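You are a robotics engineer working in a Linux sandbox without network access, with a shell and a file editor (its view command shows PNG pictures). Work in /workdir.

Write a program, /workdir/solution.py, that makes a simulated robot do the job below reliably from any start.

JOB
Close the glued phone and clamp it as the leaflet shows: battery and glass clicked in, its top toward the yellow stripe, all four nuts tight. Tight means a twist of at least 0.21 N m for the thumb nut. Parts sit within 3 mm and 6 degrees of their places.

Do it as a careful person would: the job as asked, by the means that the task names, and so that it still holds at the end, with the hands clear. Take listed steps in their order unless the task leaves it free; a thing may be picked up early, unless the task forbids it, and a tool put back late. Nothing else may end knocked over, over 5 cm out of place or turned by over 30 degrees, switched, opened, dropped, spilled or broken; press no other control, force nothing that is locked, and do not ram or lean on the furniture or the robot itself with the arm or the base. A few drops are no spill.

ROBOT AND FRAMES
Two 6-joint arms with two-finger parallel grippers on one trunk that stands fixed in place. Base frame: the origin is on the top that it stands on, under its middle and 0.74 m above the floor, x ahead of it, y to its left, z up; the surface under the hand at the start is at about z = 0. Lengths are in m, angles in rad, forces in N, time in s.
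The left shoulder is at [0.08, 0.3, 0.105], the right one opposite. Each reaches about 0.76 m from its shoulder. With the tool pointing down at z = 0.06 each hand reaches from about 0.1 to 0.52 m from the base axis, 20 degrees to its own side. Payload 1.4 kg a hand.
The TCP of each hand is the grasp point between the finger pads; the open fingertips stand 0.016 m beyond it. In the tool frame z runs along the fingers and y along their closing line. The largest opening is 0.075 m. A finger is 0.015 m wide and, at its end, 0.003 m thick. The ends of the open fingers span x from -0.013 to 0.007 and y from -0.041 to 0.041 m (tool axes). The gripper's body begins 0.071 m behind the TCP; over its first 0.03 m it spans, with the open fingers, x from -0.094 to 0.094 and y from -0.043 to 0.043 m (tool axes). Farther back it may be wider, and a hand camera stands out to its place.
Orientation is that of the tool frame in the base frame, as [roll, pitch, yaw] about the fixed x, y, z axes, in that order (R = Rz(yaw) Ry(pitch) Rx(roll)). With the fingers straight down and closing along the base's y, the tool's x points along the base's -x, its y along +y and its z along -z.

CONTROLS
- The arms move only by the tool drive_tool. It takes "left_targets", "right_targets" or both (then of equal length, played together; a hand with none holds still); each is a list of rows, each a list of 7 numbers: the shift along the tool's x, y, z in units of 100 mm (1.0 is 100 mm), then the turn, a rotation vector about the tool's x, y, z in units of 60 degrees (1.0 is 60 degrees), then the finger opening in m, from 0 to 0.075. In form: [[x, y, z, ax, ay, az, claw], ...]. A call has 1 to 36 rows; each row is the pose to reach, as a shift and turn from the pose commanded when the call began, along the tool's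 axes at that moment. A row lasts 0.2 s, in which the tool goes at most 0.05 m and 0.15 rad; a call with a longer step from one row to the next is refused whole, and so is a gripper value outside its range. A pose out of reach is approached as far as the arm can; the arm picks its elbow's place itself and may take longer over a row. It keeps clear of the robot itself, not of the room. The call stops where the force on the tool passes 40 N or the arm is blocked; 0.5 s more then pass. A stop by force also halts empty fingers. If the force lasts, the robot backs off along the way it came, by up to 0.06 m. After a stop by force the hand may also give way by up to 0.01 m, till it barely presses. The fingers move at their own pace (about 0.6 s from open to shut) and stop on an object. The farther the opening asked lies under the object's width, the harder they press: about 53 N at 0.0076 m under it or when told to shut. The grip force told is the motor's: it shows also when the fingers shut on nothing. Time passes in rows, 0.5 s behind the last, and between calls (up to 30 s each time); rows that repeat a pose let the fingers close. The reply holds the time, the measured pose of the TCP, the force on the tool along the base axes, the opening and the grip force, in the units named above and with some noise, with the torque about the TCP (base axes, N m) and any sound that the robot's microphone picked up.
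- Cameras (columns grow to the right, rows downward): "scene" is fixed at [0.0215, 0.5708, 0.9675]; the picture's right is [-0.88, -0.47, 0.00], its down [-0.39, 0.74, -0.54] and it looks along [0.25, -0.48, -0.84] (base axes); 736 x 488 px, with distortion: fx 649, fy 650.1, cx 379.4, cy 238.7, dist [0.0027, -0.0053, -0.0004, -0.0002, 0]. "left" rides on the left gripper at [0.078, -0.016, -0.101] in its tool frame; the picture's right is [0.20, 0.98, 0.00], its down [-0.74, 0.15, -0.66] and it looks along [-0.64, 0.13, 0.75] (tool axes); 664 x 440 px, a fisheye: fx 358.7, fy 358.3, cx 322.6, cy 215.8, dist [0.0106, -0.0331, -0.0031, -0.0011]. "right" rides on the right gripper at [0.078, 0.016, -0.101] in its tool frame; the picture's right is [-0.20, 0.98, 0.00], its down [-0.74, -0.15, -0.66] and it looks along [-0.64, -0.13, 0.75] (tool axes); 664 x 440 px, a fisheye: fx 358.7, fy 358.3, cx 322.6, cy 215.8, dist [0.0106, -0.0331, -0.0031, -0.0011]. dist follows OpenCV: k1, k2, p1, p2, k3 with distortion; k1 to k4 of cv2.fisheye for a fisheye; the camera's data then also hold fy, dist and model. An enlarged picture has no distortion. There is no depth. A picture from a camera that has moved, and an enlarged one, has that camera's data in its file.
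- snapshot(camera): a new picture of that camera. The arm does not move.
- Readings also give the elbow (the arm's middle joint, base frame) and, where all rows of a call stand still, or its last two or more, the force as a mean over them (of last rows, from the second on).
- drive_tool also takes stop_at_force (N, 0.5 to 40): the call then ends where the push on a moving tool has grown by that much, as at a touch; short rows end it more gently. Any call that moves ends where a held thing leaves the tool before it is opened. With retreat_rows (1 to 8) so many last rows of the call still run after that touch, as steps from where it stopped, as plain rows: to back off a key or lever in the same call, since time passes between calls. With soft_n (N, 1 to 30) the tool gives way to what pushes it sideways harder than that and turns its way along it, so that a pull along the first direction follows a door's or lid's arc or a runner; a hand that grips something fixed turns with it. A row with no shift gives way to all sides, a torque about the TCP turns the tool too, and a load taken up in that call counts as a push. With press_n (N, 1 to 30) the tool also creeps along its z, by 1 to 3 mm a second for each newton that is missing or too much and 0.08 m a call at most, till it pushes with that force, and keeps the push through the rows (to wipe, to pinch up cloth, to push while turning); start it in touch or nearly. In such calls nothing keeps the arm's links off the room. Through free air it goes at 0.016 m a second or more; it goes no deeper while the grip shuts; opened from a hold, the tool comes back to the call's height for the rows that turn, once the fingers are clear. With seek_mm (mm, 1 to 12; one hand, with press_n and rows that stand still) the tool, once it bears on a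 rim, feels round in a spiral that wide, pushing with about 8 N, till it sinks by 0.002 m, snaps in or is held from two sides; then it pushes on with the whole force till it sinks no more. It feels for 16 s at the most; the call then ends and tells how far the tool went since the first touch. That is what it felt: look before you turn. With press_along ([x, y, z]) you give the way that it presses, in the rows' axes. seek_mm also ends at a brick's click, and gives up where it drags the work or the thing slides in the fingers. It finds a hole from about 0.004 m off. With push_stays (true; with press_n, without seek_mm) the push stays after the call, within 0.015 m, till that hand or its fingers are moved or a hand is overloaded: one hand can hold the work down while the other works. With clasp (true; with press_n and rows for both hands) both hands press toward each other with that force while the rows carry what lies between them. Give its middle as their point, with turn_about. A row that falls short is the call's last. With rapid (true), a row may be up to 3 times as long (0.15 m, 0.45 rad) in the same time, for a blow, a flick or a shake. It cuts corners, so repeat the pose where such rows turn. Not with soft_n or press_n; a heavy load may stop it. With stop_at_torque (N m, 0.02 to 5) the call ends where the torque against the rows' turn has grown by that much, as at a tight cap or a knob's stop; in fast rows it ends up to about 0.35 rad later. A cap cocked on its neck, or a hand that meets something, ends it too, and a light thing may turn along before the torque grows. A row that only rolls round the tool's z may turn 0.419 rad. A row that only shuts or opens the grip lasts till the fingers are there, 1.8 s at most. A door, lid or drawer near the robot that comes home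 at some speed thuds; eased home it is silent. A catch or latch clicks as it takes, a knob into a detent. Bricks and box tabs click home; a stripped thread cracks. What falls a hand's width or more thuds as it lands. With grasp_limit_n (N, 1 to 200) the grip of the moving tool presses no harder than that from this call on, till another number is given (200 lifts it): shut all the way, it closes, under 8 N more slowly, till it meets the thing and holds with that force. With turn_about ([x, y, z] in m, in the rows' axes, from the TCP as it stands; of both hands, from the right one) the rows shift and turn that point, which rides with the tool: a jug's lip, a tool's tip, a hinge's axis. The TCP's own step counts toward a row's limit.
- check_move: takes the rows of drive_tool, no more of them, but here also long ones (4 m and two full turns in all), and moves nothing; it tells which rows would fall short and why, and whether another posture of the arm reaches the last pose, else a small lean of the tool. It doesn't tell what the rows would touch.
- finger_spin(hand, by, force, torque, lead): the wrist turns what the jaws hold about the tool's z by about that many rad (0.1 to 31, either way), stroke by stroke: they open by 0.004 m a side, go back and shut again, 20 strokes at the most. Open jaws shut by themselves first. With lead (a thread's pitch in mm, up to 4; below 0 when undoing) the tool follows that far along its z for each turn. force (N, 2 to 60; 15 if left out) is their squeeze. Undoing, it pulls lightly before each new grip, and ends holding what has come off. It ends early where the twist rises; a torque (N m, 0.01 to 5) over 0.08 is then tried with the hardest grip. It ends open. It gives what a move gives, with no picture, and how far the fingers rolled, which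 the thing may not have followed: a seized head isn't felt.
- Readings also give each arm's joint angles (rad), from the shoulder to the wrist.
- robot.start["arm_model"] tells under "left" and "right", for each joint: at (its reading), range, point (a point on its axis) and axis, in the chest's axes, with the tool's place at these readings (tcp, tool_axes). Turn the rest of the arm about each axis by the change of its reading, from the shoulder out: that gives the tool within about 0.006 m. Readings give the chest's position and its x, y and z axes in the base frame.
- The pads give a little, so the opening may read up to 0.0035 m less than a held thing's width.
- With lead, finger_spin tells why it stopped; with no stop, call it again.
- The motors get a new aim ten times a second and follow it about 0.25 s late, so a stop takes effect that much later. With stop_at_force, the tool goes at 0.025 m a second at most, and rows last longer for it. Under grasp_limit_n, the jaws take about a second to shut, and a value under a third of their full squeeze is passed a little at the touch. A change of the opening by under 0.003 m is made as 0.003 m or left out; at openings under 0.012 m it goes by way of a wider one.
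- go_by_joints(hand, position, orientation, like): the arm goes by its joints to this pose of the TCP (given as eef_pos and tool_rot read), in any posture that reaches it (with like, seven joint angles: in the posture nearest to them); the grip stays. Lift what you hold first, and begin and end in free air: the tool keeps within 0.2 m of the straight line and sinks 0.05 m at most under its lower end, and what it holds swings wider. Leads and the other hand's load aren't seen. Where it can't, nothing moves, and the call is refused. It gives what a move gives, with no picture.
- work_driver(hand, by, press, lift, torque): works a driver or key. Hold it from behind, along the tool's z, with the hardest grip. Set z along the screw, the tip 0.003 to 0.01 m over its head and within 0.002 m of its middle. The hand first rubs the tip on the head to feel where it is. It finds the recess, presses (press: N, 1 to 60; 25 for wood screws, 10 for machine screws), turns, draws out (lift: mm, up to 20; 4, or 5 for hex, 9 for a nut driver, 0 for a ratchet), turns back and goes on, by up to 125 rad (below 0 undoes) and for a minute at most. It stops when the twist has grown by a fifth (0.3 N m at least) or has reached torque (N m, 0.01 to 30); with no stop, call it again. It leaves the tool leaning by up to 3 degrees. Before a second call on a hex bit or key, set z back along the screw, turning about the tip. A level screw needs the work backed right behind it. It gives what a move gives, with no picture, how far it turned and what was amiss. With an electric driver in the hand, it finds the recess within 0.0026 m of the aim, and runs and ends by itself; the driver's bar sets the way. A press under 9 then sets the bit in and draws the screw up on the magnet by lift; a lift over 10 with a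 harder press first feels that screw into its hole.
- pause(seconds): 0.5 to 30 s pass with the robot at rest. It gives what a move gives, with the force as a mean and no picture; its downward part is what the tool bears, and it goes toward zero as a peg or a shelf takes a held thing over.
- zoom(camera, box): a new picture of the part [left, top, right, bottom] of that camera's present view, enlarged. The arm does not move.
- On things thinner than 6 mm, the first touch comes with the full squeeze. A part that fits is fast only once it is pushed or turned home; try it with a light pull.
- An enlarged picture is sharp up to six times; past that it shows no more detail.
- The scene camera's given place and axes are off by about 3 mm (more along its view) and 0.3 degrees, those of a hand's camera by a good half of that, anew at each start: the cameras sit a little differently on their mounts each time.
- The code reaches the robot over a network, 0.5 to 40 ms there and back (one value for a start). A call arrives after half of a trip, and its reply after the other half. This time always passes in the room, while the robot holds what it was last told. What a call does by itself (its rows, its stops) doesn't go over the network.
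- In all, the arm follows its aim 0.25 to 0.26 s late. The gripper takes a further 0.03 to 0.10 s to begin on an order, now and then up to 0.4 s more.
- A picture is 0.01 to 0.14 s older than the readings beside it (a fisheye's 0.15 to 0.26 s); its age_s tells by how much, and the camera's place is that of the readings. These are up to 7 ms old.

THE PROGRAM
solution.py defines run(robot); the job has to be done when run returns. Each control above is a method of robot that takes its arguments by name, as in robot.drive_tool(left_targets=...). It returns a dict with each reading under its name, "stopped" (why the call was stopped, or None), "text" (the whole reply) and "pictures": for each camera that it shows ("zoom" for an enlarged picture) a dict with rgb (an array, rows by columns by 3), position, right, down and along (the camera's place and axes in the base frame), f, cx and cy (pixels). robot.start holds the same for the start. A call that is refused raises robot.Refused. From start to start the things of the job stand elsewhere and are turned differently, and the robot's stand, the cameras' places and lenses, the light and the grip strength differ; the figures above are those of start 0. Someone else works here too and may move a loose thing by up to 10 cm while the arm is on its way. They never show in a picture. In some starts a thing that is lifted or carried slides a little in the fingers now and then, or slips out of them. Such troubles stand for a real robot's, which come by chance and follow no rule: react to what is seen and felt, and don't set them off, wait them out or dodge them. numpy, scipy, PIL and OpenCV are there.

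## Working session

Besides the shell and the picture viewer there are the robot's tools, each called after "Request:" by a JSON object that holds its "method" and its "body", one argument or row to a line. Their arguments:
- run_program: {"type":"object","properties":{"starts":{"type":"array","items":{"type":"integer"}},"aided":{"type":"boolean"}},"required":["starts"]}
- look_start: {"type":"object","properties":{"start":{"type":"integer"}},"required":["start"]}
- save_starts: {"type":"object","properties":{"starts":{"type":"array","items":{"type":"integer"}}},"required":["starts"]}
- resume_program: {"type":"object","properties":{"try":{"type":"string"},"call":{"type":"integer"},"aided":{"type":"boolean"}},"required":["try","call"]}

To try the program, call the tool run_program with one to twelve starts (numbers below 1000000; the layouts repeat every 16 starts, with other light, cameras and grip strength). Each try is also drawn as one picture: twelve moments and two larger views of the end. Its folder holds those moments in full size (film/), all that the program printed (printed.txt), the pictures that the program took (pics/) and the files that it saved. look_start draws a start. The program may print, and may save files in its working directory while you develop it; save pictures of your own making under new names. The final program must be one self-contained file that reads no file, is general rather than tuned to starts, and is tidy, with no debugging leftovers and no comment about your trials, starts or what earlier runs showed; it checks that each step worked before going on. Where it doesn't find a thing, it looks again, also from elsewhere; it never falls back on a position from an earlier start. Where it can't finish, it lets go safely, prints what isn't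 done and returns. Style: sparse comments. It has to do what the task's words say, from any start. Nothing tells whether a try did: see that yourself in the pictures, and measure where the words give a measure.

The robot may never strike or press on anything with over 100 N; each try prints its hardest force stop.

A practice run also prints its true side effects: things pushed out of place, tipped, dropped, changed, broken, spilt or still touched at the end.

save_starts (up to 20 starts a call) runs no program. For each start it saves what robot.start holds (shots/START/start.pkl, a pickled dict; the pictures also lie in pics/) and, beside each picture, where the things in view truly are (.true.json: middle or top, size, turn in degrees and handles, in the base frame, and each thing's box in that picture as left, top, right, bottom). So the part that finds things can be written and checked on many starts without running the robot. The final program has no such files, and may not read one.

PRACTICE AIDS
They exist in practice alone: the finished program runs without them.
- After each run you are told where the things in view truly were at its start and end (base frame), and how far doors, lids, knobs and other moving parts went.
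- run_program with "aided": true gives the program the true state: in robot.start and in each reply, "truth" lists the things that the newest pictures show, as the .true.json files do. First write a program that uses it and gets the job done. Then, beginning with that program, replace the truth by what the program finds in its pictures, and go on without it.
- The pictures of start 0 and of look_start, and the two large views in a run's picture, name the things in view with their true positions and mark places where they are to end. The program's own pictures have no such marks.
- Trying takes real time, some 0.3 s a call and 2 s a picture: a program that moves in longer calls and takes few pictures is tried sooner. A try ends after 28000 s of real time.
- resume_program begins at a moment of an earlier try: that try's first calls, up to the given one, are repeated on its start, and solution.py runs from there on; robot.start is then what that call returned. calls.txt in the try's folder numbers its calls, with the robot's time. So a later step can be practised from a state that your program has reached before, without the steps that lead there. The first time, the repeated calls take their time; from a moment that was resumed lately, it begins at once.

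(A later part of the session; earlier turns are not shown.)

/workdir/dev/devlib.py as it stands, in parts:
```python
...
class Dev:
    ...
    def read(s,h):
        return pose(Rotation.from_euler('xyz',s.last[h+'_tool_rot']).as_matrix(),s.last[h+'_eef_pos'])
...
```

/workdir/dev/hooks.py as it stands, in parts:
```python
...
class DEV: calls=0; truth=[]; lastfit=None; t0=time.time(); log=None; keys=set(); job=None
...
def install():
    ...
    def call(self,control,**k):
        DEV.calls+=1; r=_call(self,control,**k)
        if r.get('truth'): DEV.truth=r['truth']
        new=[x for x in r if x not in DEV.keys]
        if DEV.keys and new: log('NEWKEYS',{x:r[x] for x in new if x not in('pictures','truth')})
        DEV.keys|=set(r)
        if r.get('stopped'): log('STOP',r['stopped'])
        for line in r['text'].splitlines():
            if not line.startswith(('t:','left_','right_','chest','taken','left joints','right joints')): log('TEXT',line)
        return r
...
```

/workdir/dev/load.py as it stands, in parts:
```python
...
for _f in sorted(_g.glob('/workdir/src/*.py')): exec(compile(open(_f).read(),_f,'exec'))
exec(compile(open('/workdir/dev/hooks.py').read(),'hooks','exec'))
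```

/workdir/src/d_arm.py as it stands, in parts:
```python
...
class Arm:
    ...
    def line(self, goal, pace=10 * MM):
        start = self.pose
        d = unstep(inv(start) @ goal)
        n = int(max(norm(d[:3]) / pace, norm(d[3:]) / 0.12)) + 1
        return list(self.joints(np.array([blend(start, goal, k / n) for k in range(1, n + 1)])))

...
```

```bash
cd /workdir; cat runs/009_start6/log.txt; cat runs/009_start8/log.txt
```

```text
[2] NEWKEYS {"right joints allow a turn about the tool's z of": [2.269, -2.269]}
[3] NEWKEYS {'taken': ''}
[3] fingers 0.7386291394309721 [ 2.58  1.19 -1.25 -0.03  0.07  0.06]
[4] fingers 0.8886297000815705 [ 1.56  0.39 -2.05  0.    0.06  0.03]
[5] ['base', 'cradle', 'cradle', 'sleeve', 'sleeve', 'sleeve', 'sleeve', 'bar', 'bar', 'phone', 'pad', 'nut', 'nut', 'nut', 'nut', 'battery', 'glass']
[7]  obs left base OK sup 0.95 n 344 z 1.7 [ 4.19  9.38  1.82  2.36 -0.9  -1.72] fits 1 0.0s
[9]  obs left base OK sup 0.88 n 305 z 1.0 [ 1.47  0.82 -0.22  0.05 -0.12 -0.14] fits 1 0.0s
[11]  obs left base OK sup 0.98 n 316 z 1.9 [ 0.69  1.04  1.18  0.27 -0.14 -0.2 ] fits 1 0.0s
[13]  obs left base OK sup 0.93 n 281 z 1.5 [-0.18 -0.84 -1.48 -0.19 -0.08 -0.01] fits 1 0.0s
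[13] x [-0.16  0.51 -0.18  0.91 -2.18 -1.77] [-0.39  0.   -0.06  0.    0.12 -0.01]
[16]  obs right base OK sup 0.88 n 322 z 2.2 [ 8.59  9.25 -0.67 -0.45 -2.27 -7.05] fits 1 0.0s
[18]  obs right base OK sup 0.91 n 323 z 2.0 [-2.55  1.25  1.76  0.01  0.29  0.03] fits 1 0.0s
[20]  obs right base OK sup 0.87 n 308 z 2.2 [ 1.71  1.05 -0.91  0.41 -0.41  0.46] fits 1 0.0s
[22]  obs right base OK sup 0.90 n 310 z 1.5 [ 0.21 -1.68 -0.17 -0.11 -0.01  0.17] fits 1 0.0s
[22] x [ 0.97  0.22  0.02 -1.84  0.32 -6.03] [-0.64  0.4   0.04 -0.14 -0.02 -0.04]
[22] cradle left 0.3 tilt 10
[25] NEWKEYS {'2.52 times; it has an f, cx and cy of its own': ''}
[25] TEXT 2.52 times; it has an f, cx and cy of its own
[25]  obs left cradle OK sup 0.93 n 266 z 2.2 [ 1.45 -1.9   1.28 -0.75  0.08  0.73] fits 1 0.0s
[27] NEWKEYS {'2.34 times; it has an f, cx and cy of its own': ''}
[27] TEXT 2.34 times; it has an f, cx and cy of its own
[27]  obs left cradle OK sup 0.88 n 218 z 2.8 [ 1.08 -1.28  1.58 -0.47 -0.09  0.01] fits 1 0.0s
[27]  settle 0 [ 0.32 -0.15  1.14 -0.28  0.05 -0.05] -> [ 0.32 -0.15  1.14 -0.28  0.05 -0.05]
[29] NEWKEYS {'2.31 times; it has an f, cx and cy of its own': ''}
[29] TEXT 2.31 times; it has an f, cx and cy of its own
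[29]  obs left cradle OK sup 0.91 n 213 z 2.2 [-1.25 -0.86  0.73 -0.15  0.1   0.04] fits 1 0.0s
[34]  settle 5 [-1.28 -0.46  1.02 -0.25  0.   -0.08] -> [-0.57 -0.    0.6   0.16 -0.28 -0.22]
[39] NEWKEYS {'2.48 times; it has an f, cx and cy of its own': ''}
[39] TEXT 2.48 times; it has an f, cx and cy of its own
[39]  obs left base OK sup 0.96 n 337 z 2.0 [-1.23 -1.11 -0.41 -0.07  0.44 -0.12] held 0.88 [-0.43  0.14 -0.55  0.14  0.22 -0.11] fits 1 0.1s
[42] NEWKEYS {'2.36 times; it has an f, cx and cy of its own': ''}
[42] TEXT 2.36 times; it has an f, cx and cy of its own
[42]  obs left base OK sup 0.98 n 379 z 2.2 [ 1.32  0.42  0.7   0.07 -0.18  0.  ] held 0.88 [ 0.14  0.07 -0.22 -0.03  0.04 -0.12] fits 1 0.1s
[48]  settle 6 [-1.06 -1.33  4.01 -0.28 -0.04 -0.03] -> [-0.   -0.3   1.39  0.18 -0.05 -0.25]
[50] NEWKEYS {'2.37 times; it has an f, cx and cy of its own': ''}
[50] TEXT 2.37 times; it has an f, cx and cy of its own
[50]  obs left base OK sup 0.97 n 383 z 1.5 [ 0.69 -0.78 -0.46 -0.1  -0.13 -0.1 ] held 0.88 [ 0.   -0.01 -0.02 -0.04  0.   -0.05] fits 1 0.1s
[54]  settle 4 [-0.75  0.18  0.82  0.25  0.14 -0.39] -> [-0.46 -0.11 -0.23  0.3   0.24 -0.22]
[56] NEWKEYS {'2.38 times; it has an f, cx and cy of its own': ''}
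[56] TEXT 2.38 times; it has an f, cx and cy of its own
[56]  obs left base OK sup 0.98 n 388 z 1.2 [ 0.7  -0.23 -0.4  -0.02 -0.15 -0.02] held 0.88 [ 0.02  0.01 -0.04 -0.02 -0.   -0.  ] fits 1 0.1s
[61]  settle 5 [-1.1  -0.09 -0.79  0.3   0.42 -0.24] -> [ 0.02 -0.63  0.43  0.15  0.09 -0.16]
[63] NEWKEYS {'2.39 times; it has an f, cx and cy of its own': ''}
[63] TEXT 2.39 times; it has an f, cx and cy of its own
[63]  obs left base OK sup 0.97 n 376 z 2.1 [-1.07  1.08 -0.3   0.23  0.21 -0.03] held 0.87 [-0.01  0.01 -0.    0.   -0.01 -0.01] fits 1 0.1s
[66]  settle 3 [ 1.2  -1.35  0.32  0.   -0.16 -0.2 ] -> [-0.43  0.39 -0.69  0.42  0.14 -0.02]
[69] TEXT 2.37 times; it has an f, cx and cy of its own
[69]  obs left base OK sup 0.95 n 350 z 1.2 [ 0.23 -0.17 -0.72 -0.07  0.02 -0.04] held 0.86 [ 0.08 -0.03 -0.06  0.03  0.09  0.  ] fits 1 0.1s
[69]   lowered [ 0.4 -0.4  0.3 -0.1 -0.  -0. ] [ 2.12 -1.02  3.2 ]
[74] NEWKEYS {'2.70 times; it has an f, cx and cy of its own': ''}
[74] TEXT 2.70 times; it has an f, cx and cy of its own
[74]  obs left base OK sup 0.98 n 491 z 1.4 [-0.71  0.51  0.1   0.15  0.07  0.18] fits 1 0.1s
[74]   seated [ 0.5 -0.3  0.2 -0.1  0.3  0.1] 0.96
[74] [([0.376, 0.052, 0.03], -166.0, 0, [0.0, 0.061])] [([0.14, -0.018, 0.011], -85.0, 0, [0.0, 0.023]), ([0.426, 0.063, 0.027], 14.0, 0, [0.016, 0.039])]
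[74] cradle right 0.8 tilt 15
[77] NEWKEYS {'2.49 times; it has an f, cx and cy of its own': ''}
[77] TEXT 2.49 times; it has an f, cx and cy of its own
[77]  obs right cradle OK sup 0.80 n 212 z 2.1 [ 5.48  1.72 -1.18 -0.38 -0.14  1.15] fits 10 0.2s
[79] NEWKEYS {'2.51 times; it has an f, cx and cy of its own': ''}
[79] TEXT 2.51 times; it has an f, cx and cy of its own
[79]  obs right cradle OK sup 0.71 n 209 z 1.9 [-0.48 -0.98  0.31  0.06  0.01  0.22] fits 4 0.1s
[79]  settle 0 [-0.62  0.18  0.72 -0.03 -0.17  0.25] -> [-0.62  0.18  0.72 -0.03 -0.17  0.25]
[81] TEXT 2.51 times; it has an f, cx and cy of its own
[81]  obs right cradle OK sup 0.79 n 204 z 2.3 [-0.98 -1.13  0.21 -0.07  0.07 -0.09] fits 4 0.1s
[83]  settle 2 [-0.72  2.03  0.16  0.2   0.02 -0.15] -> [ 0.49  0.01  0.06 -0.24  0.2  -0.14]
[88] NEWKEYS {'2.59 times; it has an f, cx and cy of its own': ''}
[88] TEXT 2.59 times; it has an f, cx and cy of its own
[88]  obs right base OK sup 0.86 n 300 z 1.7 [-1.07  0.29  1.   -0.23 -0.06 -0.03] held 0.77 [ 1.03  0.05 -0.57  0.01  0.06  0.06] fits 8 0.7s
[91] TEXT 2.49 times; it has an f, cx and cy of its own
[91]  obs right base OK sup 0.86 n 285 z 2.4 [-1.21 -1.51 -0.43 -0.06  0.19  0.02] held 0.76 [ 0.07  0.04 -0.22 -0.02 -0.04 -0.01] fits 4 0.3s
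[93]  settle 2 [ 1.15  1.61 -0.62  0.01 -0.29 -0.15] -> [-0.34 -0.36  0.86 -0.35 -0.02 -0.15]
[95] TEXT 2.48 times; it has an f, cx and cy of its own
[95]  obs right base OK sup 0.87 n 277 z 3.0 [ 0.57  0.33  1.    0.05  0.02 -0.  ] held 0.73 [ 0.04  0.03 -0.07 -0.03  0.   -0.01] fits 4 0.2s
[101]  settle 6 [-0.73 -0.72  1.72 -0.37 -0.06 -0.17] -> [ 0.07  0.24  0.8  -0.33 -0.19 -0.31]
[103] NEWKEYS {'2.50 times; it has an f, cx and cy of its own': ''}
[103] TEXT 2.50 times; it has an f, cx and cy of its own
[103]  obs right base OK sup 0.89 n 285 z 0.8 [-0.1  -0.16  0.37 -0.04  0.07 -0.06] held 0.74 [-0.01 -0.01  0.04  0.    0.02 -0.04] fits 4 0.2s
[103]  settle 0 [ 0.12  0.39  1.15 -0.26 -0.22 -0.39] -> [ 0.12  0.39  1.15 -0.26 -0.22 -0.39]
[106] TEXT 2.49 times; it has an f, cx and cy of its own
[106]  obs right base OK sup 0.88 n 244 z 1.8 [ 0.43 -0.46 -1.28  0.04 -0.1   0.09] held 0.68 [ 0.05 -0.03  0.09  0.11  0.07 -0.03] fits 4 0.3s
[106]   lowered [-0.4  0.4  0.3 -0.   0.2 -0.3] [0.19 0.17 2.86]
[111] NEWKEYS {'2.82 times; it has an f, cx and cy of its own': ''}
[111] TEXT 2.82 times; it has an f, cx and cy of its own
[111]  obs right base OK sup 0.87 n 315 z 2.1 [ 0.11  0.04  1.38 -0.17 -0.06 -0.09] fits 8 0.5s
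[111]   seated [-0.3  0.4  0.5 -0.   0.1 -0.3] 0.81
[111] [([0.376, 0.052, 0.03], -166.0, 0, [0.0, 0.061])] [([0.328, 0.039, 0.027], -167.0, 0, [0.016, 0.039]), ([0.426, 0.063, 0.027], 14.0, 0, [0.016, 0.039])]
[111] phone left 0.0 tilt 0
[114] NEWKEYS {'1.95 times; it has an f, cx and cy of its own': ''}
[114] TEXT 1.95 times; it has an f, cx and cy of its own
[114]  obs left phone OK sup 0.92 n 264 z 2.4 [-5.16 -4.72 -2.18 -0.48  0.17  0.43] fits 1 0.1s
[116] NEWKEYS {'1.82 times; it has an f, cx and cy of its own': ''}
[116] TEXT 1.82 times; it has an f, cx and cy of its own
[116]  obs left phone OK sup 0.95 n 266 z 2.2 [ 1.35  0.19 -0.06  0.12 -0.1  -0.05] fits 1 0.0s
[117]  settle 1 [ 0.19 -1.52 -0.23 -0.09 -0.1   0.19] -> [-0.36 -0.03 -0.25 -0.1  -0.06  0.12]
[119] NEWKEYS {'1.67 times; it has an f, cx and cy of its own': ''}
[119] TEXT 1.67 times; it has an f, cx and cy of its own
[119]  obs left phone OK sup 0.91 n 254 z 0.9 [ 0.37 -0.57 -0.43 -0.12  0.04 -0.18] fits 1 0.0s
[123]  settle 4 [-0.52 -0.4  -1.73 -0.06  0.09 -0.23] -> [-0.97  0.3  -0.46  0.12  0.51  0.51]
[128] NEWKEYS {'1.85 times; it has an f, cx and cy of its own': ''}
[128] TEXT 1.85 times; it has an f, cx and cy of its own
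[128]  obs left base OK sup 0.96 n 244 z 1.0 [ 1.2  -0.69 -0.24 -0.13 -0.09 -0.08] held 0.82 [-2.03  0.1   0.44  0.36 -0.84 -0.23] fits 1 0.1s
[131] NEWKEYS {'1.68 times; it has an f, cx and cy of its own': ''}
[131] TEXT 1.68 times; it has an f, cx and cy of its own
[131]  obs left base OK sup 0.97 n 230 z 1.4 [ 0.22  0.62  0.87  0.11  0.03 -0.09] held 0.87 [ 0.17  0.06 -0.5  -0.18  0.32  0.01] fits 1 0.1s
[133]  settle 2 [ 0.6  -0.73  1.73 -0.22 -0.53 -0.07] -> [ 0.25 -0.65  0.95 -0.26 -0.31 -0.19]
[135] NEWKEYS {'1.69 times; it has an f, cx and cy of its own': ''}
[135] TEXT 1.69 times; it has an f, cx and cy of its own
[135]  obs left base OK sup 0.98 n 230 z 2.4 [ 0.48  0.19  0.59  0.09 -0.03  0.04] held 0.88 [ 0.04  0.02 -0.03 -0.09  0.08 -0.01] fits 1 0.1s
[137]  settle 2 [-0.04 -0.89  1.45 -0.41 -0.4  -0.17] -> [ 0.43  0.09  0.76  0.02 -0.33  0.04]
[139] TEXT 1.69 times; it has an f, cx and cy of its own
[139]  obs left base OK sup 0.96 n 224 z 3.2 [-1.59  0.61  0.44  0.12  0.3   0.05] held 0.88 [-0.05  0.02  0.02 -0.17 -0.13  0.  ] fits 1 0.1s
[147]  settle 8 [ 1.79 -0.15  1.22 -0.23 -0.55  0.08] -> [ 0.16  0.12  0.23 -0.24  0.08  0.13]
[149] NEWKEYS {'1.70 times; it has an f, cx and cy of its own': ''}
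[149] TEXT 1.70 times; it has an f, cx and cy of its own
[149]  obs left base OK sup 0.95 n 226 z 1.7 [ 0.69 -0.74 -0.76 -0.16 -0.17  0.06] held 0.87 [ 0.03 -0.01 -0.04  0.11  0.05  0.03] fits 1 0.1s
[149]  settle 0 [-0.49  0.58 -0.53  0.01  0.27  0.21] -> [-0.49  0.58 -0.53  0.01  0.27  0.21]
[152] TEXT 1.70 times; it has an f, cx and cy of its own
[152]  obs left base OK sup 0.96 n 176 z 1.2 [ 0.09  0.14 -0.8  -0.   -0.03 -0.03] held 0.88 [-0.1  -0.01  0.16 -0.09 -0.06 -0.02] fits 1 0.1s
[152]   lowered [-0.1  1.1  0.5  0.1  0.2 -0. ] [ 0.49 -0.47  1.05]
[157] NEWKEYS {'2.06 times; it has an f, cx and cy of its own': ''}
[157] TEXT 2.06 times; it has an f, cx and cy of its own
[157]  obs left base OK sup 0.95 n 239 z 1.3 [-0.11  0.11  0.56  0.01  0.11 -0.17] fits 1 0.1s
[157]   seated [ 0.1  1.1  0.4  0.3 -0.2 -0. ] 0.89
[157] [([0.376, 0.052, 0.03], -166.0, 0, [0.0, 0.061])] [([0.377, 0.05, 0.028], -166.0, 0, [0.024, 0.031])]
[157] battery right 0.3 tilt 10
[160] NEWKEYS {'2.66 times; it has an f, cx and cy of its own': ''}
[160] TEXT 2.66 times; it has an f, cx and cy of its own
[160]  obs right battery OK sup 1.00 n 66 z 3.9 [-1.18  4.17 -3.97 -0.38 -0.49  0.52] fits 1 0.0s
[162] NEWKEYS {'2.68 times; it has an f, cx and cy of its own': ''}
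[162] TEXT 2.68 times; it has an f, cx and cy of its own
[162]  obs right battery OK sup 1.00 n 64 z 1.4 [-0.6   0.04 -0.37 -0.02 -0.06 -0.11] fits 1 0.0s
[162]  settle 0 [-0.28  0.76  0.14  0.02  0.11 -0.22] -> [-0.28  0.76  0.14  0.02  0.11 -0.22]
[164] NEWKEYS {'2.67 times; it has an f, cx and cy of its own': ''}
[164] TEXT 2.67 times; it has an f, cx and cy of its own
[164]  obs right battery OK sup 1.00 n 63 z 0.6 [0.   0.24 0.21 0.06 0.03 0.15] fits 1 0.0s
[169]  settle 5 [ 0.33  0.   -1.    0.07 -0.08  0.14] -> [ 0.1  -0.32  0.54  0.18  0.27 -0.17]
[174] NEWKEYS {'2.78 times; it has an f, cx and cy of its own': ''}
[174] TEXT 2.78 times; it has an f, cx and cy of its own
[174]  obs right base OK sup 0.80 n 216 z 1.2 [-1.1  -0.78 -0.09 -0.19  0.14  0.05] held 0.96 [-0.33 -0.01  0.08  0.23  0.   -0.05] fits 8 0.6s
[177] NEWKEYS {'2.65 times; it has an f, cx and cy of its own': ''}
[177] TEXT 2.65 times; it has an f, cx and cy of its own
[177]  obs right base OK sup 0.90 n 173 z 1.4 [-0.89 -0.36  1.59 -0.18  0.23 -0.09] held 0.88 [-0.91 -0.02 -0.2   0.01  1.44  0.05] fits 1 0.1s
[185]  settle 8 [-1.63 -1.35  3.9   0.7  -1.7  -0.04] -> [-0.41 -0.11  2.31  0.43 -1.64  0.12]
[187] NEWKEYS {'2.71 times; it has an f, cx and cy of its own': ''}
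[187] TEXT 2.71 times; it has an f, cx and cy of its own
[187]  obs right base OK sup 0.87 n 168 z 2.3 [ 0.83  0.88  0.77  0.21 -0.07  0.11] held 0.94 [ 0.12 -0.17 -0.21  0.2   0.14  0.38] fits 1 0.1s
[195]  settle 8 [-0.87 -0.84  2.87  0.39 -1.72  0.62] -> [-0.07 -0.13  1.46  0.05 -1.95 -0.04]
[197] NEWKEYS {'2.72 times; it has an f, cx and cy of its own': ''}
[197] TEXT 2.72 times; it has an f, cx and cy of its own
[197]  obs right base OK sup 0.92 n 178 z 1.7 [ 0.17 -1.11  0.7  -0.16  0.05  0.01] held 0.96 [-0.39  0.09  0.82  0.06 -0.44  0.07] fits 1 0.1s
[205]  settle 8 [-0.95  0.58  2.89  0.16 -1.52  0.06] -> [ 1.47  1.87  2.08  0.14 -1.96 -0.19]
[207] NEWKEYS {'2.76 times; it has an f, cx and cy of its own': ''}
[207] TEXT 2.76 times; it has an f, cx and cy of its own
[207]  obs right base OK sup 0.90 n 173 z 2.7 [ 0.02 -1.58 -0.23 -0.26 -0.03 -0.05] held 0.98 [-0.12 -0.05  0.2   0.12 -0.1  -0.03] fits 1 0.1s
[215]  settle 8 [ 0.99  3.22  2.04  0.49 -1.73 -0.24] -> [-0.49 -0.42 -0.67 -0.34 -1.72 -0.21]
[218] NEWKEYS {'2.75 times; it has an f, cx and cy of its own': ''}
[218] TEXT 2.75 times; it has an f, cx and cy of its own
[218]  obs right base OK sup 0.91 n 179 z 1.2 [ 1.08  0.27 -1.23  0.14 -0.25  0.09] held 0.91 [-0.2  -0.05  0.22  0.01 -0.07 -0.02] fits 1 0.1s
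[218]   lowered [ 2.2  0.5  3.   0.2 -0.6 -0.1] [3.34 3.28 2.67]
[223] NEWKEYS {'3.02 times; it has an f, cx and cy of its own': ''}
[223] TEXT 3.02 times; it has an f, cx and cy of its own
[223]  obs right base OK sup 0.90 n 171 z 1.2 [-1.14 -0.05  0.3  -0.09  0.15 -0.16] fits 1 0.1s
[223]   seated [-0.2 -0.3  1.2  0.9 -1.1  0.7] 0.94
[223] [([0.376, 0.052, 0.03], -166.0, 0, [0.0, 0.061])] [([0.374, 0.051, 0.029], -166.0, 0, [0.027, 0.031])]
[2] NEWKEYS {"right joints allow a turn about the tool's z of": [2.269, -2.269]}
[3] NEWKEYS {'taken': ''}
[3] fingers 0.7010950969797605 [ 0.96 -0.76 -1.96 -0.    0.03  0.01]
[4] fingers 0.9175812798124827 [ 1.    0.19 -0.8   0.01  0.05  0.01]
[5] ['base', 'cradle', 'cradle', 'sleeve', 'sleeve', 'sleeve', 'sleeve', 'bar', 'bar', 'phone', 'pad', 'nut', 'nut', 'nut', 'nut', 'battery', 'glass']
[7]  obs left base OK sup 0.93 n 335 z 1.6 [10.65  5.84  3.49  1.65 -1.91  1.97] fits 1 0.0s
[9]  obs left base OK sup 0.94 n 355 z 1.5 [ 1.52  1.19  1.08  0.28 -0.2  -0.  ] fits 1 0.0s
[11]  obs left base OK sup 0.95 n 311 z 1.5 [ 0.03 -0.27  1.09  0.17  0.01  0.22] fits 1 0.0s
[13]  obs left base OK sup 0.94 n 308 z 2.8 [ 1.77  0.63 -1.47 -0.01 -0.2  -0.07] fits 1 0.0s
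[13] x [ 0.21  0.97 -0.34  1.38 -1.83  1.77] [-0.62  0.31 -0.09 -0.06 -0.12 -0.  ]
[16]  obs right base OK sup 0.91 n 333 z 3.4 [ 2.92 26.72  1.47  3.03 -3.18  1.68] fits 3 0.1s
[18]  obs right base OK sup 0.94 n 312 z 1.8 [-1.23  1.32 -0.34 -0.2   0.07 -0.11] fits 1 0.0s
[20]  obs right base OK sup 0.90 n 323 z 2.4 [ 1.84 -2.28 -0.76  0.04 -0.33  0.3 ] fits 1 0.0s
[22]  obs right base OK sup 0.94 n 305 z 2.5 [ 0.32 -0.55  1.5  -0.24  0.07 -0.13] fits 1 0.0s
[22] x [ 2.53 -1.15  1.55 -4.23 -0.45  3.3 ] [-1.52 -0.26  0.32 -0.1  -0.1   0.02]
[22] cradle left 0.0 tilt 0
[25] NEWKEYS {'2.49 times; it has an f, cx and cy of its own': ''}
[25] TEXT 2.49 times; it has an f, cx and cy of its own
[25]  obs left cradle OK sup 0.94 n 309 z 2.1 [ 6.33  3.34 -2.85  0.51 -0.54  1.3 ] fits 1 0.1s
[27] NEWKEYS {'2.39 times; it has an f, cx and cy of its own': ''}
[27] TEXT 2.39 times; it has an f, cx and cy of its own
[27]  obs left cradle OK sup 0.93 n 236 z 1.8 [-0.92  0.2   0.11  0.15  0.04  0.04] fits 1 0.0s
[27]  settle 0 [ 0.16 -1.4  -0.05 -0.06  0.22  0.  ] -> [ 0.16 -1.4  -0.05 -0.06  0.22  0.  ]
[29] NEWKEYS {'2.25 times; it has an f, cx and cy of its own': ''}
[29] TEXT 2.25 times; it has an f, cx and cy of its own
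[29]  obs left cradle OK sup 0.94 n 260 z 0.9 [ 0.06 -0.11  0.49 -0.07  0.02  0.04] fits 1 0.0s
[31]  settle 2 [ 0.28  0.83 -0.69  0.   -0.06 -0.25] -> [ 0.   -0.2   0.21  0.27  0.11  0.19]
[36] NEWKEYS {'2.64 times; it has an f, cx and cy of its own': ''}
[36] TEXT 2.64 times; it has an f, cx and cy of its own
[36]  obs left base OK sup 0.98 n 347 z 1.0 [-0.46  0.08 -0.38  0.06  0.16 -0.12] held 0.84 [-0.1   0.19  0.07  0.09 -0.05  0.11] fits 1 0.1s
[39] NEWKEYS {'2.35 times; it has an f, cx and cy of its own': ''}
[39] TEXT 2.35 times; it has an f, cx and cy of its own
[39]  obs left base OK sup 0.98 n 380 z 2.3 [ 0.62  1.15  1.56  0.36 -0.09  0.05] held 0.84 [ 0.11  0.06 -0.3  -0.08 -0.04 -0.  ] fits 1 0.1s
[43]  settle 4 [-0.72 -1.45  3.98 -0.4   0.24  0.16] -> [ 0.53  0.14 -0.02  0.4   0.13  0.16]
[45] NEWKEYS {'2.37 times; it has an f, cx and cy of its own': ''}
[45] TEXT 2.37 times; it has an f, cx and cy of its own
[45]  obs left base OK sup 0.97 n 375 z 4.0 [-0.45  1.55  1.92  0.48  0.1   0.04] held 0.85 [ 0.03 -0.   -0.13 -0.06 -0.02  0.04] fits 1 0.0s
[47]  settle 2 [ 1.37 -0.91  1.84  0.01 -0.07  0.23] -> [ 0.34 -0.43  0.08  0.18  0.32 -0.04]
[49] TEXT 2.37 times; it has an f, cx and cy of its own
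[49]  obs left base OK sup 0.98 n 381 z 3.6 [-0.02 -0.45 -2.27 -0.26 -0.01  0.01] held 0.86 [-0.02 -0.    0.09  0.14  0.04  0.01] fits 1 0.1s
[51]  settle 2 [ 0.25 -0.07 -2.06  0.42  0.28 -0.01] -> [ 0.08 -0.7  -0.34  0.12  0.26 -0.01]
[53] NEWKEYS {'2.38 times; it has an f, cx and cy of its own': ''}
[53] TEXT 2.38 times; it has an f, cx and cy of its own
[53]  obs left base OK sup 0.98 n 385 z 2.2 [ 0.7   0.25  0.5   0.1  -0.18  0.02] held 0.86 [-0.01  0.01  0.03  0.04 -0.02  0.02] fits 1 0.0s
[55]  settle 2 [-0.38 -1.08  0.02  0.01  0.35  0.02] -> [0.21 0.16 0.69 0.28 0.11 0.01]
[58] NEWKEYS {'2.36 times; it has an f, cx and cy of its own': ''}
[58] TEXT 2.36 times; it has an f, cx and cy of its own
[58]  obs left base OK sup 0.97 n 359 z 1.8 [-0.13 -0.23 -1.37 -0.17 -0.01  0.04] held 0.82 [ 0.04 -0.03 -0.02  0.03  0.06  0.04] fits 1 0.1s
[58]   lowered [-0.5 -0.4  0.4 -0.4  0.1 -0.1] [ 0.11 -0.02  1.82]
[63] NEWKEYS {'2.81 times; it has an f, cx and cy of its own': ''}
[63] TEXT 2.81 times; it has an f, cx and cy of its own
[63]  obs left base OK sup 0.96 n 482 z 1.5 [-0.29 -0.08 -0.97 -0.08  0.08 -0.09] fits 1 0.1s
[63]   seated [-0.5 -0.5  0.2 -0.3  0.4 -0.1] 0.96
[63] [([0.205, -0.069, 0.03], -159.0, 0, [0.0, 0.061])] [([0.252, -0.052, 0.027], 21.0, 0, [0.016, 0.039]), ([0.198, -0.332, 0.011], -123.0, 0, [0.0, 0.023])]
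[63] cradle right 2.9 tilt -15
[66] NEWKEYS {'2.56 times; it has an f, cx and cy of its own': ''}
[66] TEXT 2.56 times; it has an f, cx and cy of its own
[66]  obs right cradle OK sup 0.92 n 214 z 5.3 [-13.14   0.75  -2.18  -0.62  -0.06   1.43] fits 4 0.1s
[68] TEXT 2.39 times; it has an f, cx and cy of its own
[68]  obs right cradle OK sup 0.83 n 191 z 1.7 [-0.77  0.49  0.25 -0.04 -0.06  0.25] fits 1 0.0s
[68]  settle 0 [ 0.96  0.    0.64 -0.14 -0.07  0.25] -> [ 0.96  0.    0.64 -0.14 -0.07  0.25]
[70] NEWKEYS {'2.21 times; it has an f, cx and cy of its own': ''}
[70] TEXT 2.21 times; it has an f, cx and cy of its own
[70]  obs right cradle OK sup 0.89 n 221 z 1.4 [-0.07  0.13  0.61 -0.1   0.04 -0.17] fits 1 0.0s
[70]  settle 0 [ 0.24 -0.74 -0.52  0.06  0.01 -0.02] -> [ 0.24 -0.74 -0.52  0.06  0.01 -0.02]
[75] NEWKEYS {'2.75 times; it has an f, cx and cy of its own': ''}
[75] TEXT 2.75 times; it has an f, cx and cy of its own
[75]  obs right base OK sup 0.96 n 308 z 2.1 [-1.84 -1.12 -0.63 -0.    0.34 -0.13] held 0.86 [-0.15  0.23 -0.71  0.24  0.2  -0.13] fits 1 0.1s
[78] TEXT 2.37 times; it has an f, cx and cy of its own
[78]  obs right base OK sup 0.97 n 250 z 2.3 [-1.43 -1.8   1.67 -0.23  0.4   0.06] held 0.89 [ 0.03  0.02 -0.16  0.06 -0.11 -0.04] fits 1 0.1s
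[80]  settle 2 [ 0.27  3.08  2.82  0.87 -0.23  0.06] -> [ 0.01  0.04  0.3  -0.54  0.22  0.23]
[82] TEXT 2.39 times; it has an f, cx and cy of its own
[82]  obs right base OK sup 0.96 n 263 z 2.1 [-0.17 -0.08 -0.72  0.    0.01 -0.03] held 0.88 [ 0.02  0.   -0.05  0.08  0.01  0.03] fits 1 0.1s
[82]  settle 0 [ 0.12  0.15 -0.37 -0.53  0.13  0.22] -> [ 0.12  0.15 -0.37 -0.53  0.13  0.22]
[85] TEXT 2.39 times; it has an f, cx and cy of its own
[85]  obs right base OK sup 0.96 n 212 z 2.2 [ 0.69 -0.7  -0.81 -0.03 -0.09  0.17] held 0.88 [-0.   -0.02  0.02  0.06  0.02  0.02] fits 1 0.1s
[85]   lowered [-0.2  0.6  0.3  0.1 -0.1 -0.2] [ 0.21 -1.16  5.47]
[90] NEWKEYS {'2.89 times; it has an f, cx and cy of its own': ''}
[90] TEXT 2.89 times; it has an f, cx and cy of its own
[90]  obs right base OK sup 0.96 n 353 z 2.1 [-1.22 -0.3   0.59 -0.19  0.2  -0.25] fits 1 0.1s
[90]   seated [ 0.5  0.6  0.5  0.1 -0.1 -0.1] 0.99
[90] [([0.205, -0.069, 0.03], -159.0, 0, [0.0, 0.061])] [([0.252, -0.052, 0.027], 21.0, 0, [0.016, 0.039]), ([0.158, -0.088, 0.027], -159.0, 0, [0.016, 0.039])]
[90] phone left 0.0 tilt 0
[93] NEWKEYS {'1.96 times; it has an f, cx and cy of its own': ''}
[93] TEXT 1.96 times; it has an f, cx and cy of its own
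[93]  obs left phone OK sup 0.86 n 238 z 2.5 [-3.89 -0.82 -2.86 -0.29  0.23  1.51] fits 1 0.0s
[95] NEWKEYS {'1.78 times; it has an f, cx and cy of its own': ''}
[95] TEXT 1.78 times; it has an f, cx and cy of its own
[95]  obs left phone OK sup 0.69 n 195 z 1.2 [-0.4  -0.36  0.18  0.02 -0.09 -0.04] fits 4 0.1s
[95]  settle 0 [-0.38 -0.27  0.43 -0.26 -0.   -0.08] -> [-0.38 -0.27  0.43 -0.26 -0.   -0.08]
[97] NEWKEYS {'1.66 times; it has an f, cx and cy of its own': ''}
[97] TEXT 1.66 times; it has an f, cx and cy of its own
[97]  obs left phone OK sup 0.69 n 193 z 0.9 [ 0.45 -0.14  0.03  0.08  0.04 -0.07] fits 4 0.1s
[98]  settle 1 [-1.22  0.05 -1.93  0.1   0.07 -0.19] -> [-0.81 -0.15  0.07  0.11  0.09 -0.19]
[103] NEWKEYS {'1.81 times; it has an f, cx and cy of its own': ''}
[103] TEXT 1.81 times; it has an f, cx and cy of its own
[103]  obs left base OK sup 0.93 n 245 z 2.4 [ 0.63  1.46  2.72  0.31 -0.05  0.16] held 0.69 [ 0.51  0.14 -0.61  1.02  0.63 -0.13] fits 8 0.8s
[106] NEWKEYS {'1.67 times; it has an f, cx and cy of its own': ''}
[106] TEXT 1.67 times; it has an f, cx and cy of its own
[106]  obs left base OK sup 0.95 n 237 z 3.5 [ 2.31  1.88  0.74  0.28 -0.22 -0.18] held 0.70 [-0.43  0.13  0.48 -0.13  0.4  -0.18] fits 4 0.3s
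[112]  settle 6 [-1.27 -2.47  3.7  -0.75  0.43 -0.56] -> [-0.36 -0.56 -0.35  0.64  0.37 -0.57]
[114] NEWKEYS {'1.70 times; it has an f, cx and cy of its own': ''}
[114] TEXT 1.70 times; it has an f, cx and cy of its own
[114]  obs left base OK sup 0.95 n 226 z 0.9 [ 0.3   0.01  0.4   0.03 -0.09  0.02] held 0.72 [-0.32  0.02  0.08  0.35 -0.29  0.06] fits 4 0.3s
[114]  settle 0 [-0.3  -0.49  0.11  0.36  0.04 -0.48] -> [-0.3  -0.49  0.11  0.36  0.04 -0.48]
[117] NEWKEYS {'1.69 times; it has an f, cx and cy of its own': ''}
[117] TEXT 1.69 times; it has an f, cx and cy of its own
[117]  obs left base OK sup 0.94 n 191 z 2.5 [-0.11  0.08 -1.7  -0.1  -0.01  0.04] held 0.83 [ 0.08  0.07  0.01 -1.25 -0.8   0.13] fits 1 0.1s
[117]   lowered [-0.3 -0.1  1.1  1.4 -0.8 -0.1] [-0.24  0.13  2.16]
[122] NEWKEYS {'2.02 times; it has an f, cx and cy of its own': ''}
[122] TEXT 2.02 times; it has an f, cx and cy of its own
[122]  obs left base OK sup 0.90 n 176 z 1.7 [ 0.35  0.72  1.62  0.27 -0.08  0.04] fits 1 0.1s
[122]   seated [ 0.9 -0.1 -2.   0.1 -1.8 -0.1] 0.82
[122] [([0.205, -0.069, 0.03], -159.0, 0, [0.0, 0.061])] [([0.206, -0.068, 0.028], -160.0, 0, [0.024, 0.031])]
[122] battery right 0.0 tilt 0
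[125] NEWKEYS {'2.59 times; it has an f, cx and cy of its own': ''}
[125] TEXT 2.59 times; it has an f, cx and cy of its own
[125]  obs right battery OK sup 1.00 n 104 z 4.0 [-6.46  4.   -3.74 -0.54  0.15  0.52] fits 1 0.0s
[127] NEWKEYS {'2.52 times; it has an f, cx and cy of its own': ''}
[127] TEXT 2.52 times; it has an f, cx and cy of its own
[127]  obs right battery OK sup 1.00 n 67 z 1.1 [-0.7  -0.12 -0.06 -0.09 -0.06 -0.03] fits 1 0.0s
[127]  settle 0 [ 0.01  0.25  0.49  0.1   0.   -0.09] -> [ 0.01  0.25  0.49  0.1   0.   -0.09]
[129] NEWKEYS {'2.45 times; it has an f, cx and cy of its own': ''}
[129] TEXT 2.45 times; it has an f, cx and cy of its own
[129]  obs right battery OK sup 1.00 n 66 z 1.4 [ 0.55  0.03 -0.33 -0.13  0.01 -0.09] fits 1 0.0s
[133]  settle 4 [-0.2  -0.63 -1.32  0.11  0.15  0.03] -> [ 0.19 -0.1   0.31 -0.57 -0.05 -0.  ]
[138] TEXT 2.75 times; it has an f, cx and cy of its own
[138]  obs right base OK sup 0.82 n 174 z 3.4 [ 0.52 -0.41  2.5   0.07  0.01 -0.03] held 0.97 [ 0.01 -0.    0.12  0.68  0.62  0.64] fits 8 0.7s
[141] NEWKEYS {'2.58 times; it has an f, cx and cy of its own': ''}
[141] TEXT 2.58 times; it has an f, cx and cy of its own
[141]  obs right base OK sup 0.85 n 149 z 3.4 [ 0.51  1.98  0.1   0.4  -0.24 -0.21] held 0.95 [-0.31 -0.06  0.22 -0.17 -0.32 -0.12] fits 1 0.1s
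[143]  settle 2 [ 0.94 -1.46  1.72 -0.33  0.   -0.53] -> [ 0.28 -0.15  1.23 -0.79  0.04 -0.28]
[145] NEWKEYS {'2.57 times; it has an f, cx and cy of its own': ''}
[145] TEXT 2.57 times; it has an f, cx and cy of its own
[145]  obs right base OK sup 0.87 n 158 z 1.4 [-0.04 -0.71  0.03 -0.01  0.04  0.05] held 0.95 [-0.06  0.    0.09 -0.09 -0.14 -0.05] fits 1 0.1s
[153]  settle 8 [ 0.    0.44  1.36 -0.89  0.1  -0.27] -> [-0.04  0.02  0.6  -1.04  0.22  0.07]
[155] TEXT 2.56 times; it has an f, cx and cy of its own
[155]  obs right base OK sup 0.84 n 155 z 1.2 [-0.09 -0.27  0.19  0.    0.03 -0.03] held 0.95 [ 0.07  0.05 -0.11  0.03  0.08  0.03] fits 1 0.1s
[155]  settle 0 [ 0.03  0.22  0.66 -0.96  0.13  0.07] -> [ 0.03  0.22  0.66 -0.96  0.13  0.07]
[158] TEXT 2.57 times; it has an f, cx and cy of its own
[158]  obs right base OK sup 0.83 n 151 z 2.9 [ 1.41 -0.4  -0.58  0.02 -0.26  0.18] held 0.96 [-0.   -0.   -0.1   0.03  0.15  0.1 ] fits 1 0.1s
[158]   lowered [ 1.7 -0.6  2.1 -0.  -0.3 -0.3] [-0.15 -1.5   1.59]
[163] NEWKEYS {'3.00 times; it has an f, cx and cy of its own': ''}
[163] TEXT 3.00 times; it has an f, cx and cy of its own
[163]  obs right base OK sup 0.86 n 151 z 2.0 [-1.36 -0.57  1.47 -0.19  0.21 -0.1 ] fits 1 0.1s
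[163]   seated [ 0.  -0.2  1.2  0.7 -1.5  0.4] 1.0
[163] [([0.205, -0.069, 0.03], -159.0, 0, [0.0, 0.061])] [([0.204, -0.07, 0.029], 21.0, 0, [0.027, 0.031])]
```

View /workdir/runs/009_start6/film.png

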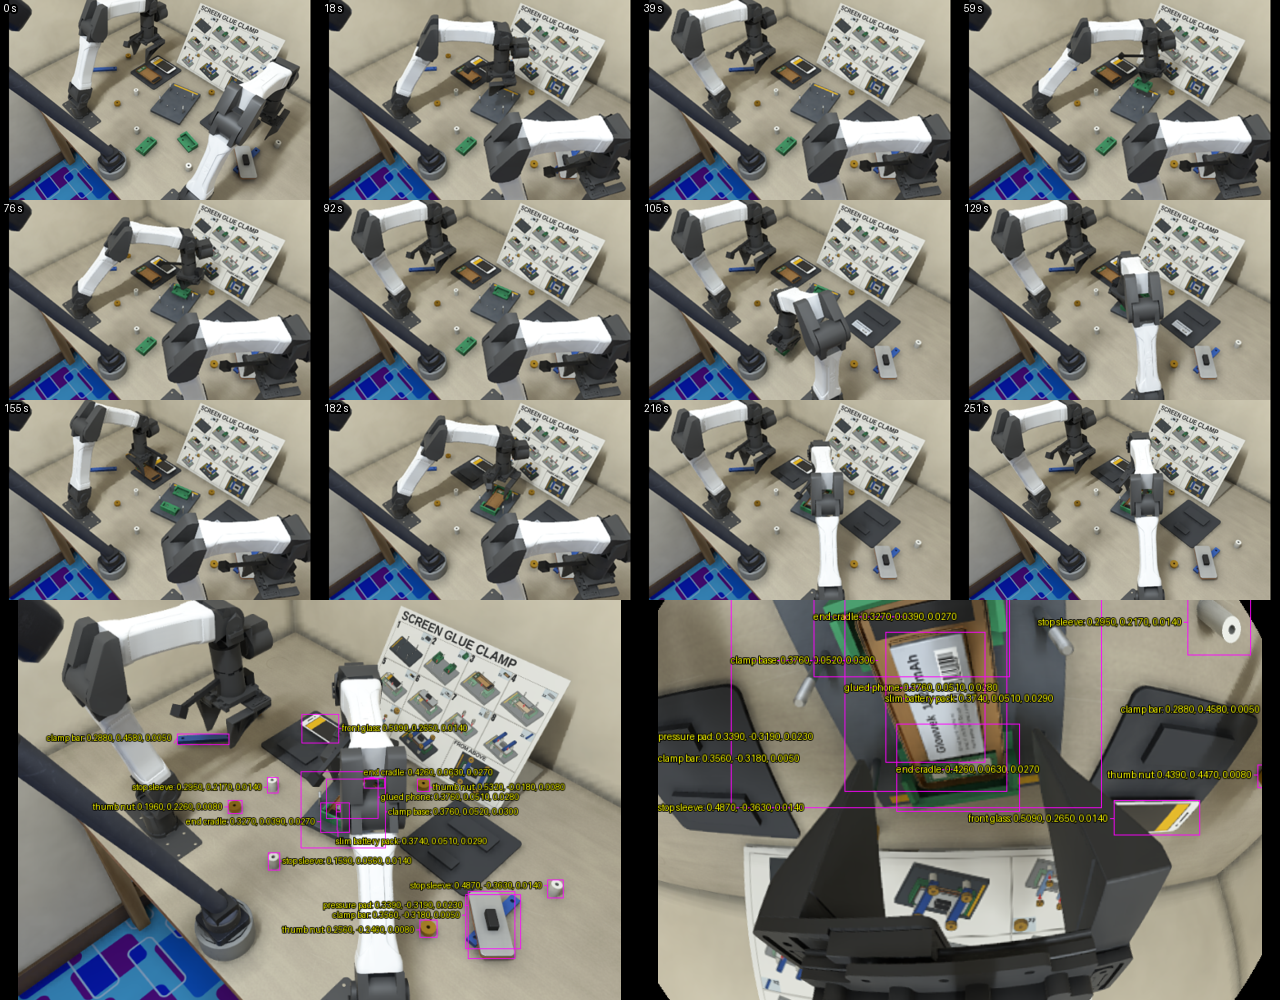

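```bash
cd /workdir; python3 - <<'E'
import re
s=open('dev/hooks.py').read()
s=s.replace("new=[x for x in r if x not in DEV.keys]","new=[x for x in r if x not in DEV.keys and 'times;' not in x and x!='taken' and 'allow a turn' not in x]")
s=s.replace("if not line.startswith(('t:'","if 'times;' not in line and not line.startswith(('t:'")
open('dev/hooks.py','w').write(s)
E
cat > dev/sheet2.py <<'E'
import sys,cv2,numpy as np
fs=sys.argv[2:]; ims=[cv2.imread(f) for f in fs]
W=max(i.shape[1] for i in ims)
cv2.imwrite(sys.argv[1],np.vstack([np.pad(i,((0,4),(0,W-i.shape[1]),(0,0))) for i in ims]))
E
ls runs/009_start6/dbg | tail -8; python3 dev/sheet2.py pics/a.png runs/009_start6/dbg/0197_base.jpg runs/009_start6/dbg/0223_base.jpg; python3 -c "
import cv2; print(cv2.imread('pics/a.png').shape)"
```

```text
0164_battery.jpg
0174_base.jpg
0177_base.jpg
0187_base.jpg
0197_base.jpg
0207_base.jpg
0218_base.jpg
0223_base.jpg
(1336, 1328, 3)
```

View /workdir/pics/a.png

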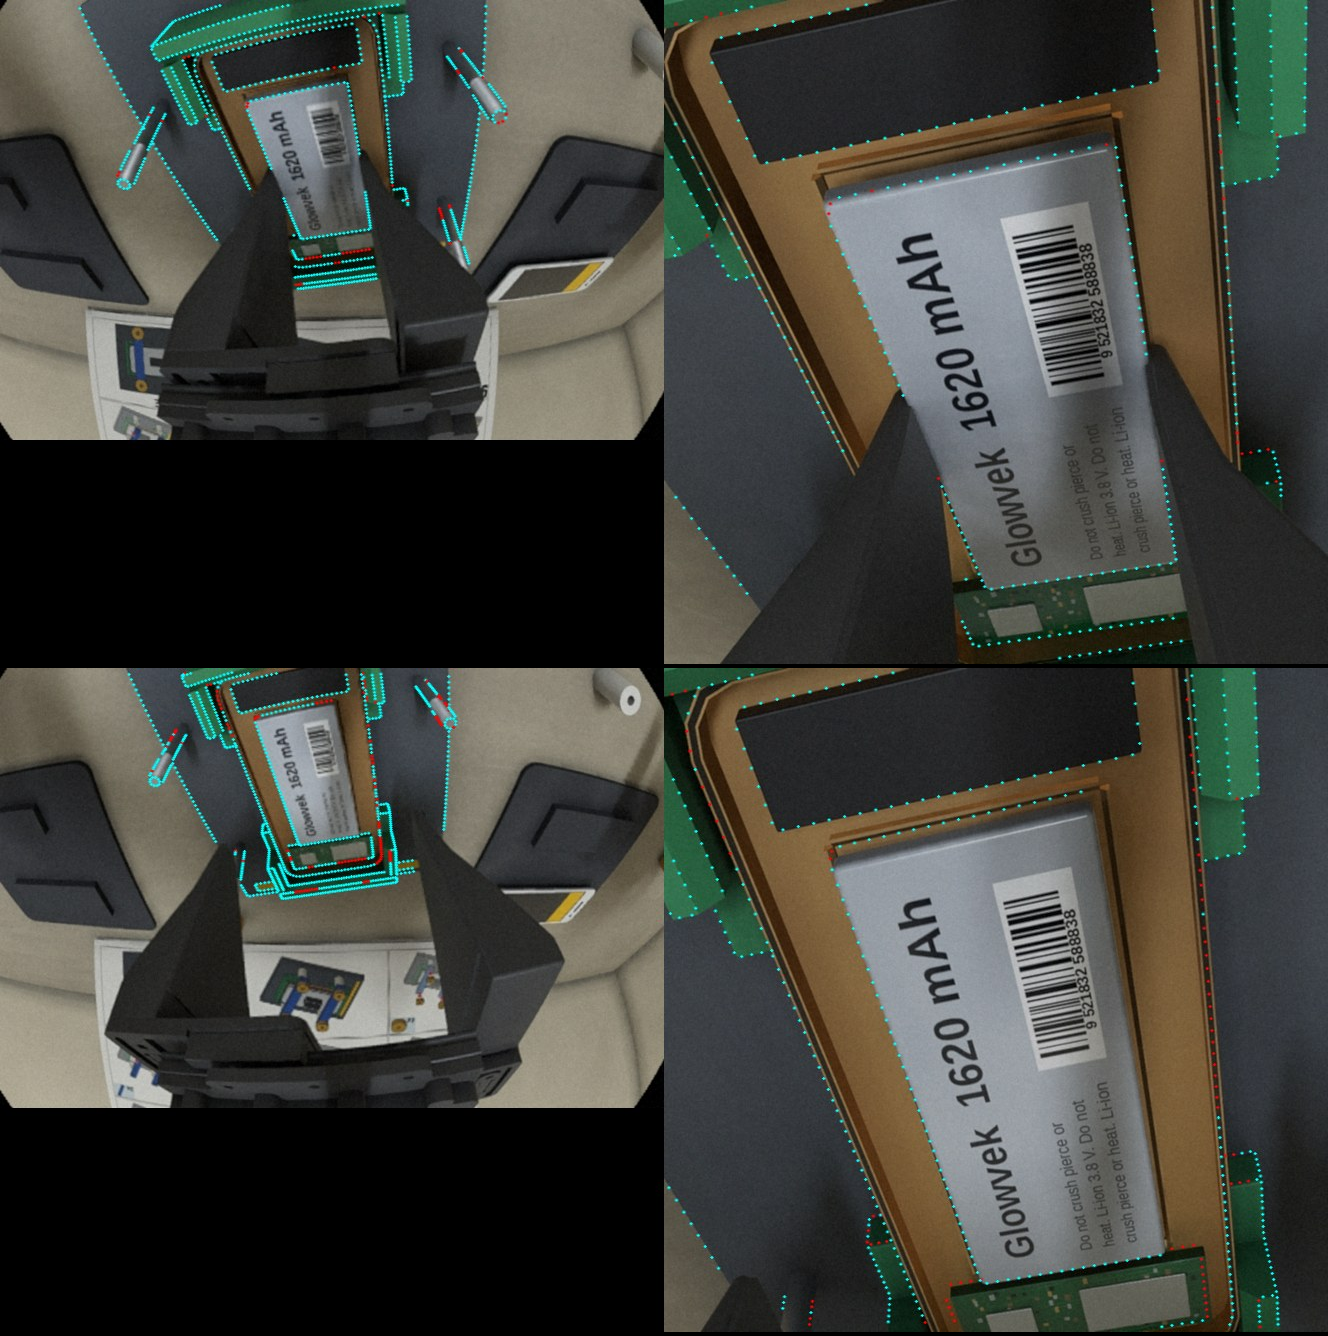

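```bash
cd /workdir; ls runs/009_start6/pics | sed -n 1,200p | grep -v json | tr '\n' ' '; python3 - <<'E'
import cv2,numpy as np
a=cv2.imread('runs/009_start6/pics/157_zoom.png'); b=cv2.imread('runs/009_start6/pics/119_zoom.png')
print(a.shape,b.shape)
im=np.hstack([a,b]); im=np.clip((im/255.)**0.7*255,0,255).astype('u1')
cv2.imwrite('pics/a.png',cv2.resize(im,None,fx=1.4,fy=1.4,interpolation=cv2.INTER_CUBIC))
E
```

```text
000_left.png 000_right.png 000_scene.png 003_left.png 004_right.png 005_scene.png 007_left.png 010_left.png 012_left.png 015_left.png 019_right.png 021_right.png 024_right.png 026_right.png 030_zoom.png 033_zoom.png 035_zoom.png 046_left.png 047_zoom.png 049_left.png 050_zoom.png 058_left.png 059_zoom.png 065_left.png 066_zoom.png 073_left.png 074_zoom.png 080_left.png 081_zoom.png 086_left.png 087_zoom.png 092_zoom.png 094_zoom.png 096_zoom.png 104_right.png 105_zoom.png 107_right.png 108_zoom.png 111_right.png 112_zoom.png 120_right.png 121_zoom.png 124_right.png 125_zoom.png 129_right.png 130_zoom.png 134_zoom.png 136_zoom.png 140_zoom.png 149_left.png 150_zoom.png 152_left.png 153_zoom.png 157_left.png 158_zoom.png 161_left.png 162_zoom.png 172_left.png 173_zoom.png 175_left.png 176_zoom.png 181_left.png 182_zoom.png 185_zoom.png 187_zoom.png 190_zoom.png 200_right.png 201_zoom.png 203_right.png 204_zoom.png 214_right.png 215_zoom.png 224_right.png 225_zoom.png 235_right.png 236_zoom.png 247_right.png 248_zoom.png 252_right.png 253_zoom.png [ WARN:0@0.006] global loadsave.cpp:275 findDecoder imread_('runs/009_start6/pics/157_zoom.png'): can't open/read file: check file path/integrity
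[ WARN:0@0.006] global loadsave.cpp:275 findDecoder imread_('runs/009_start6/pics/119_zoom.png'): can't open/read file: check file path/integrity
Traceback (most recent call last):
  File "<stdin>", line 3, in <module>
AttributeError: 'NoneType' object has no attribute 'shape'
```

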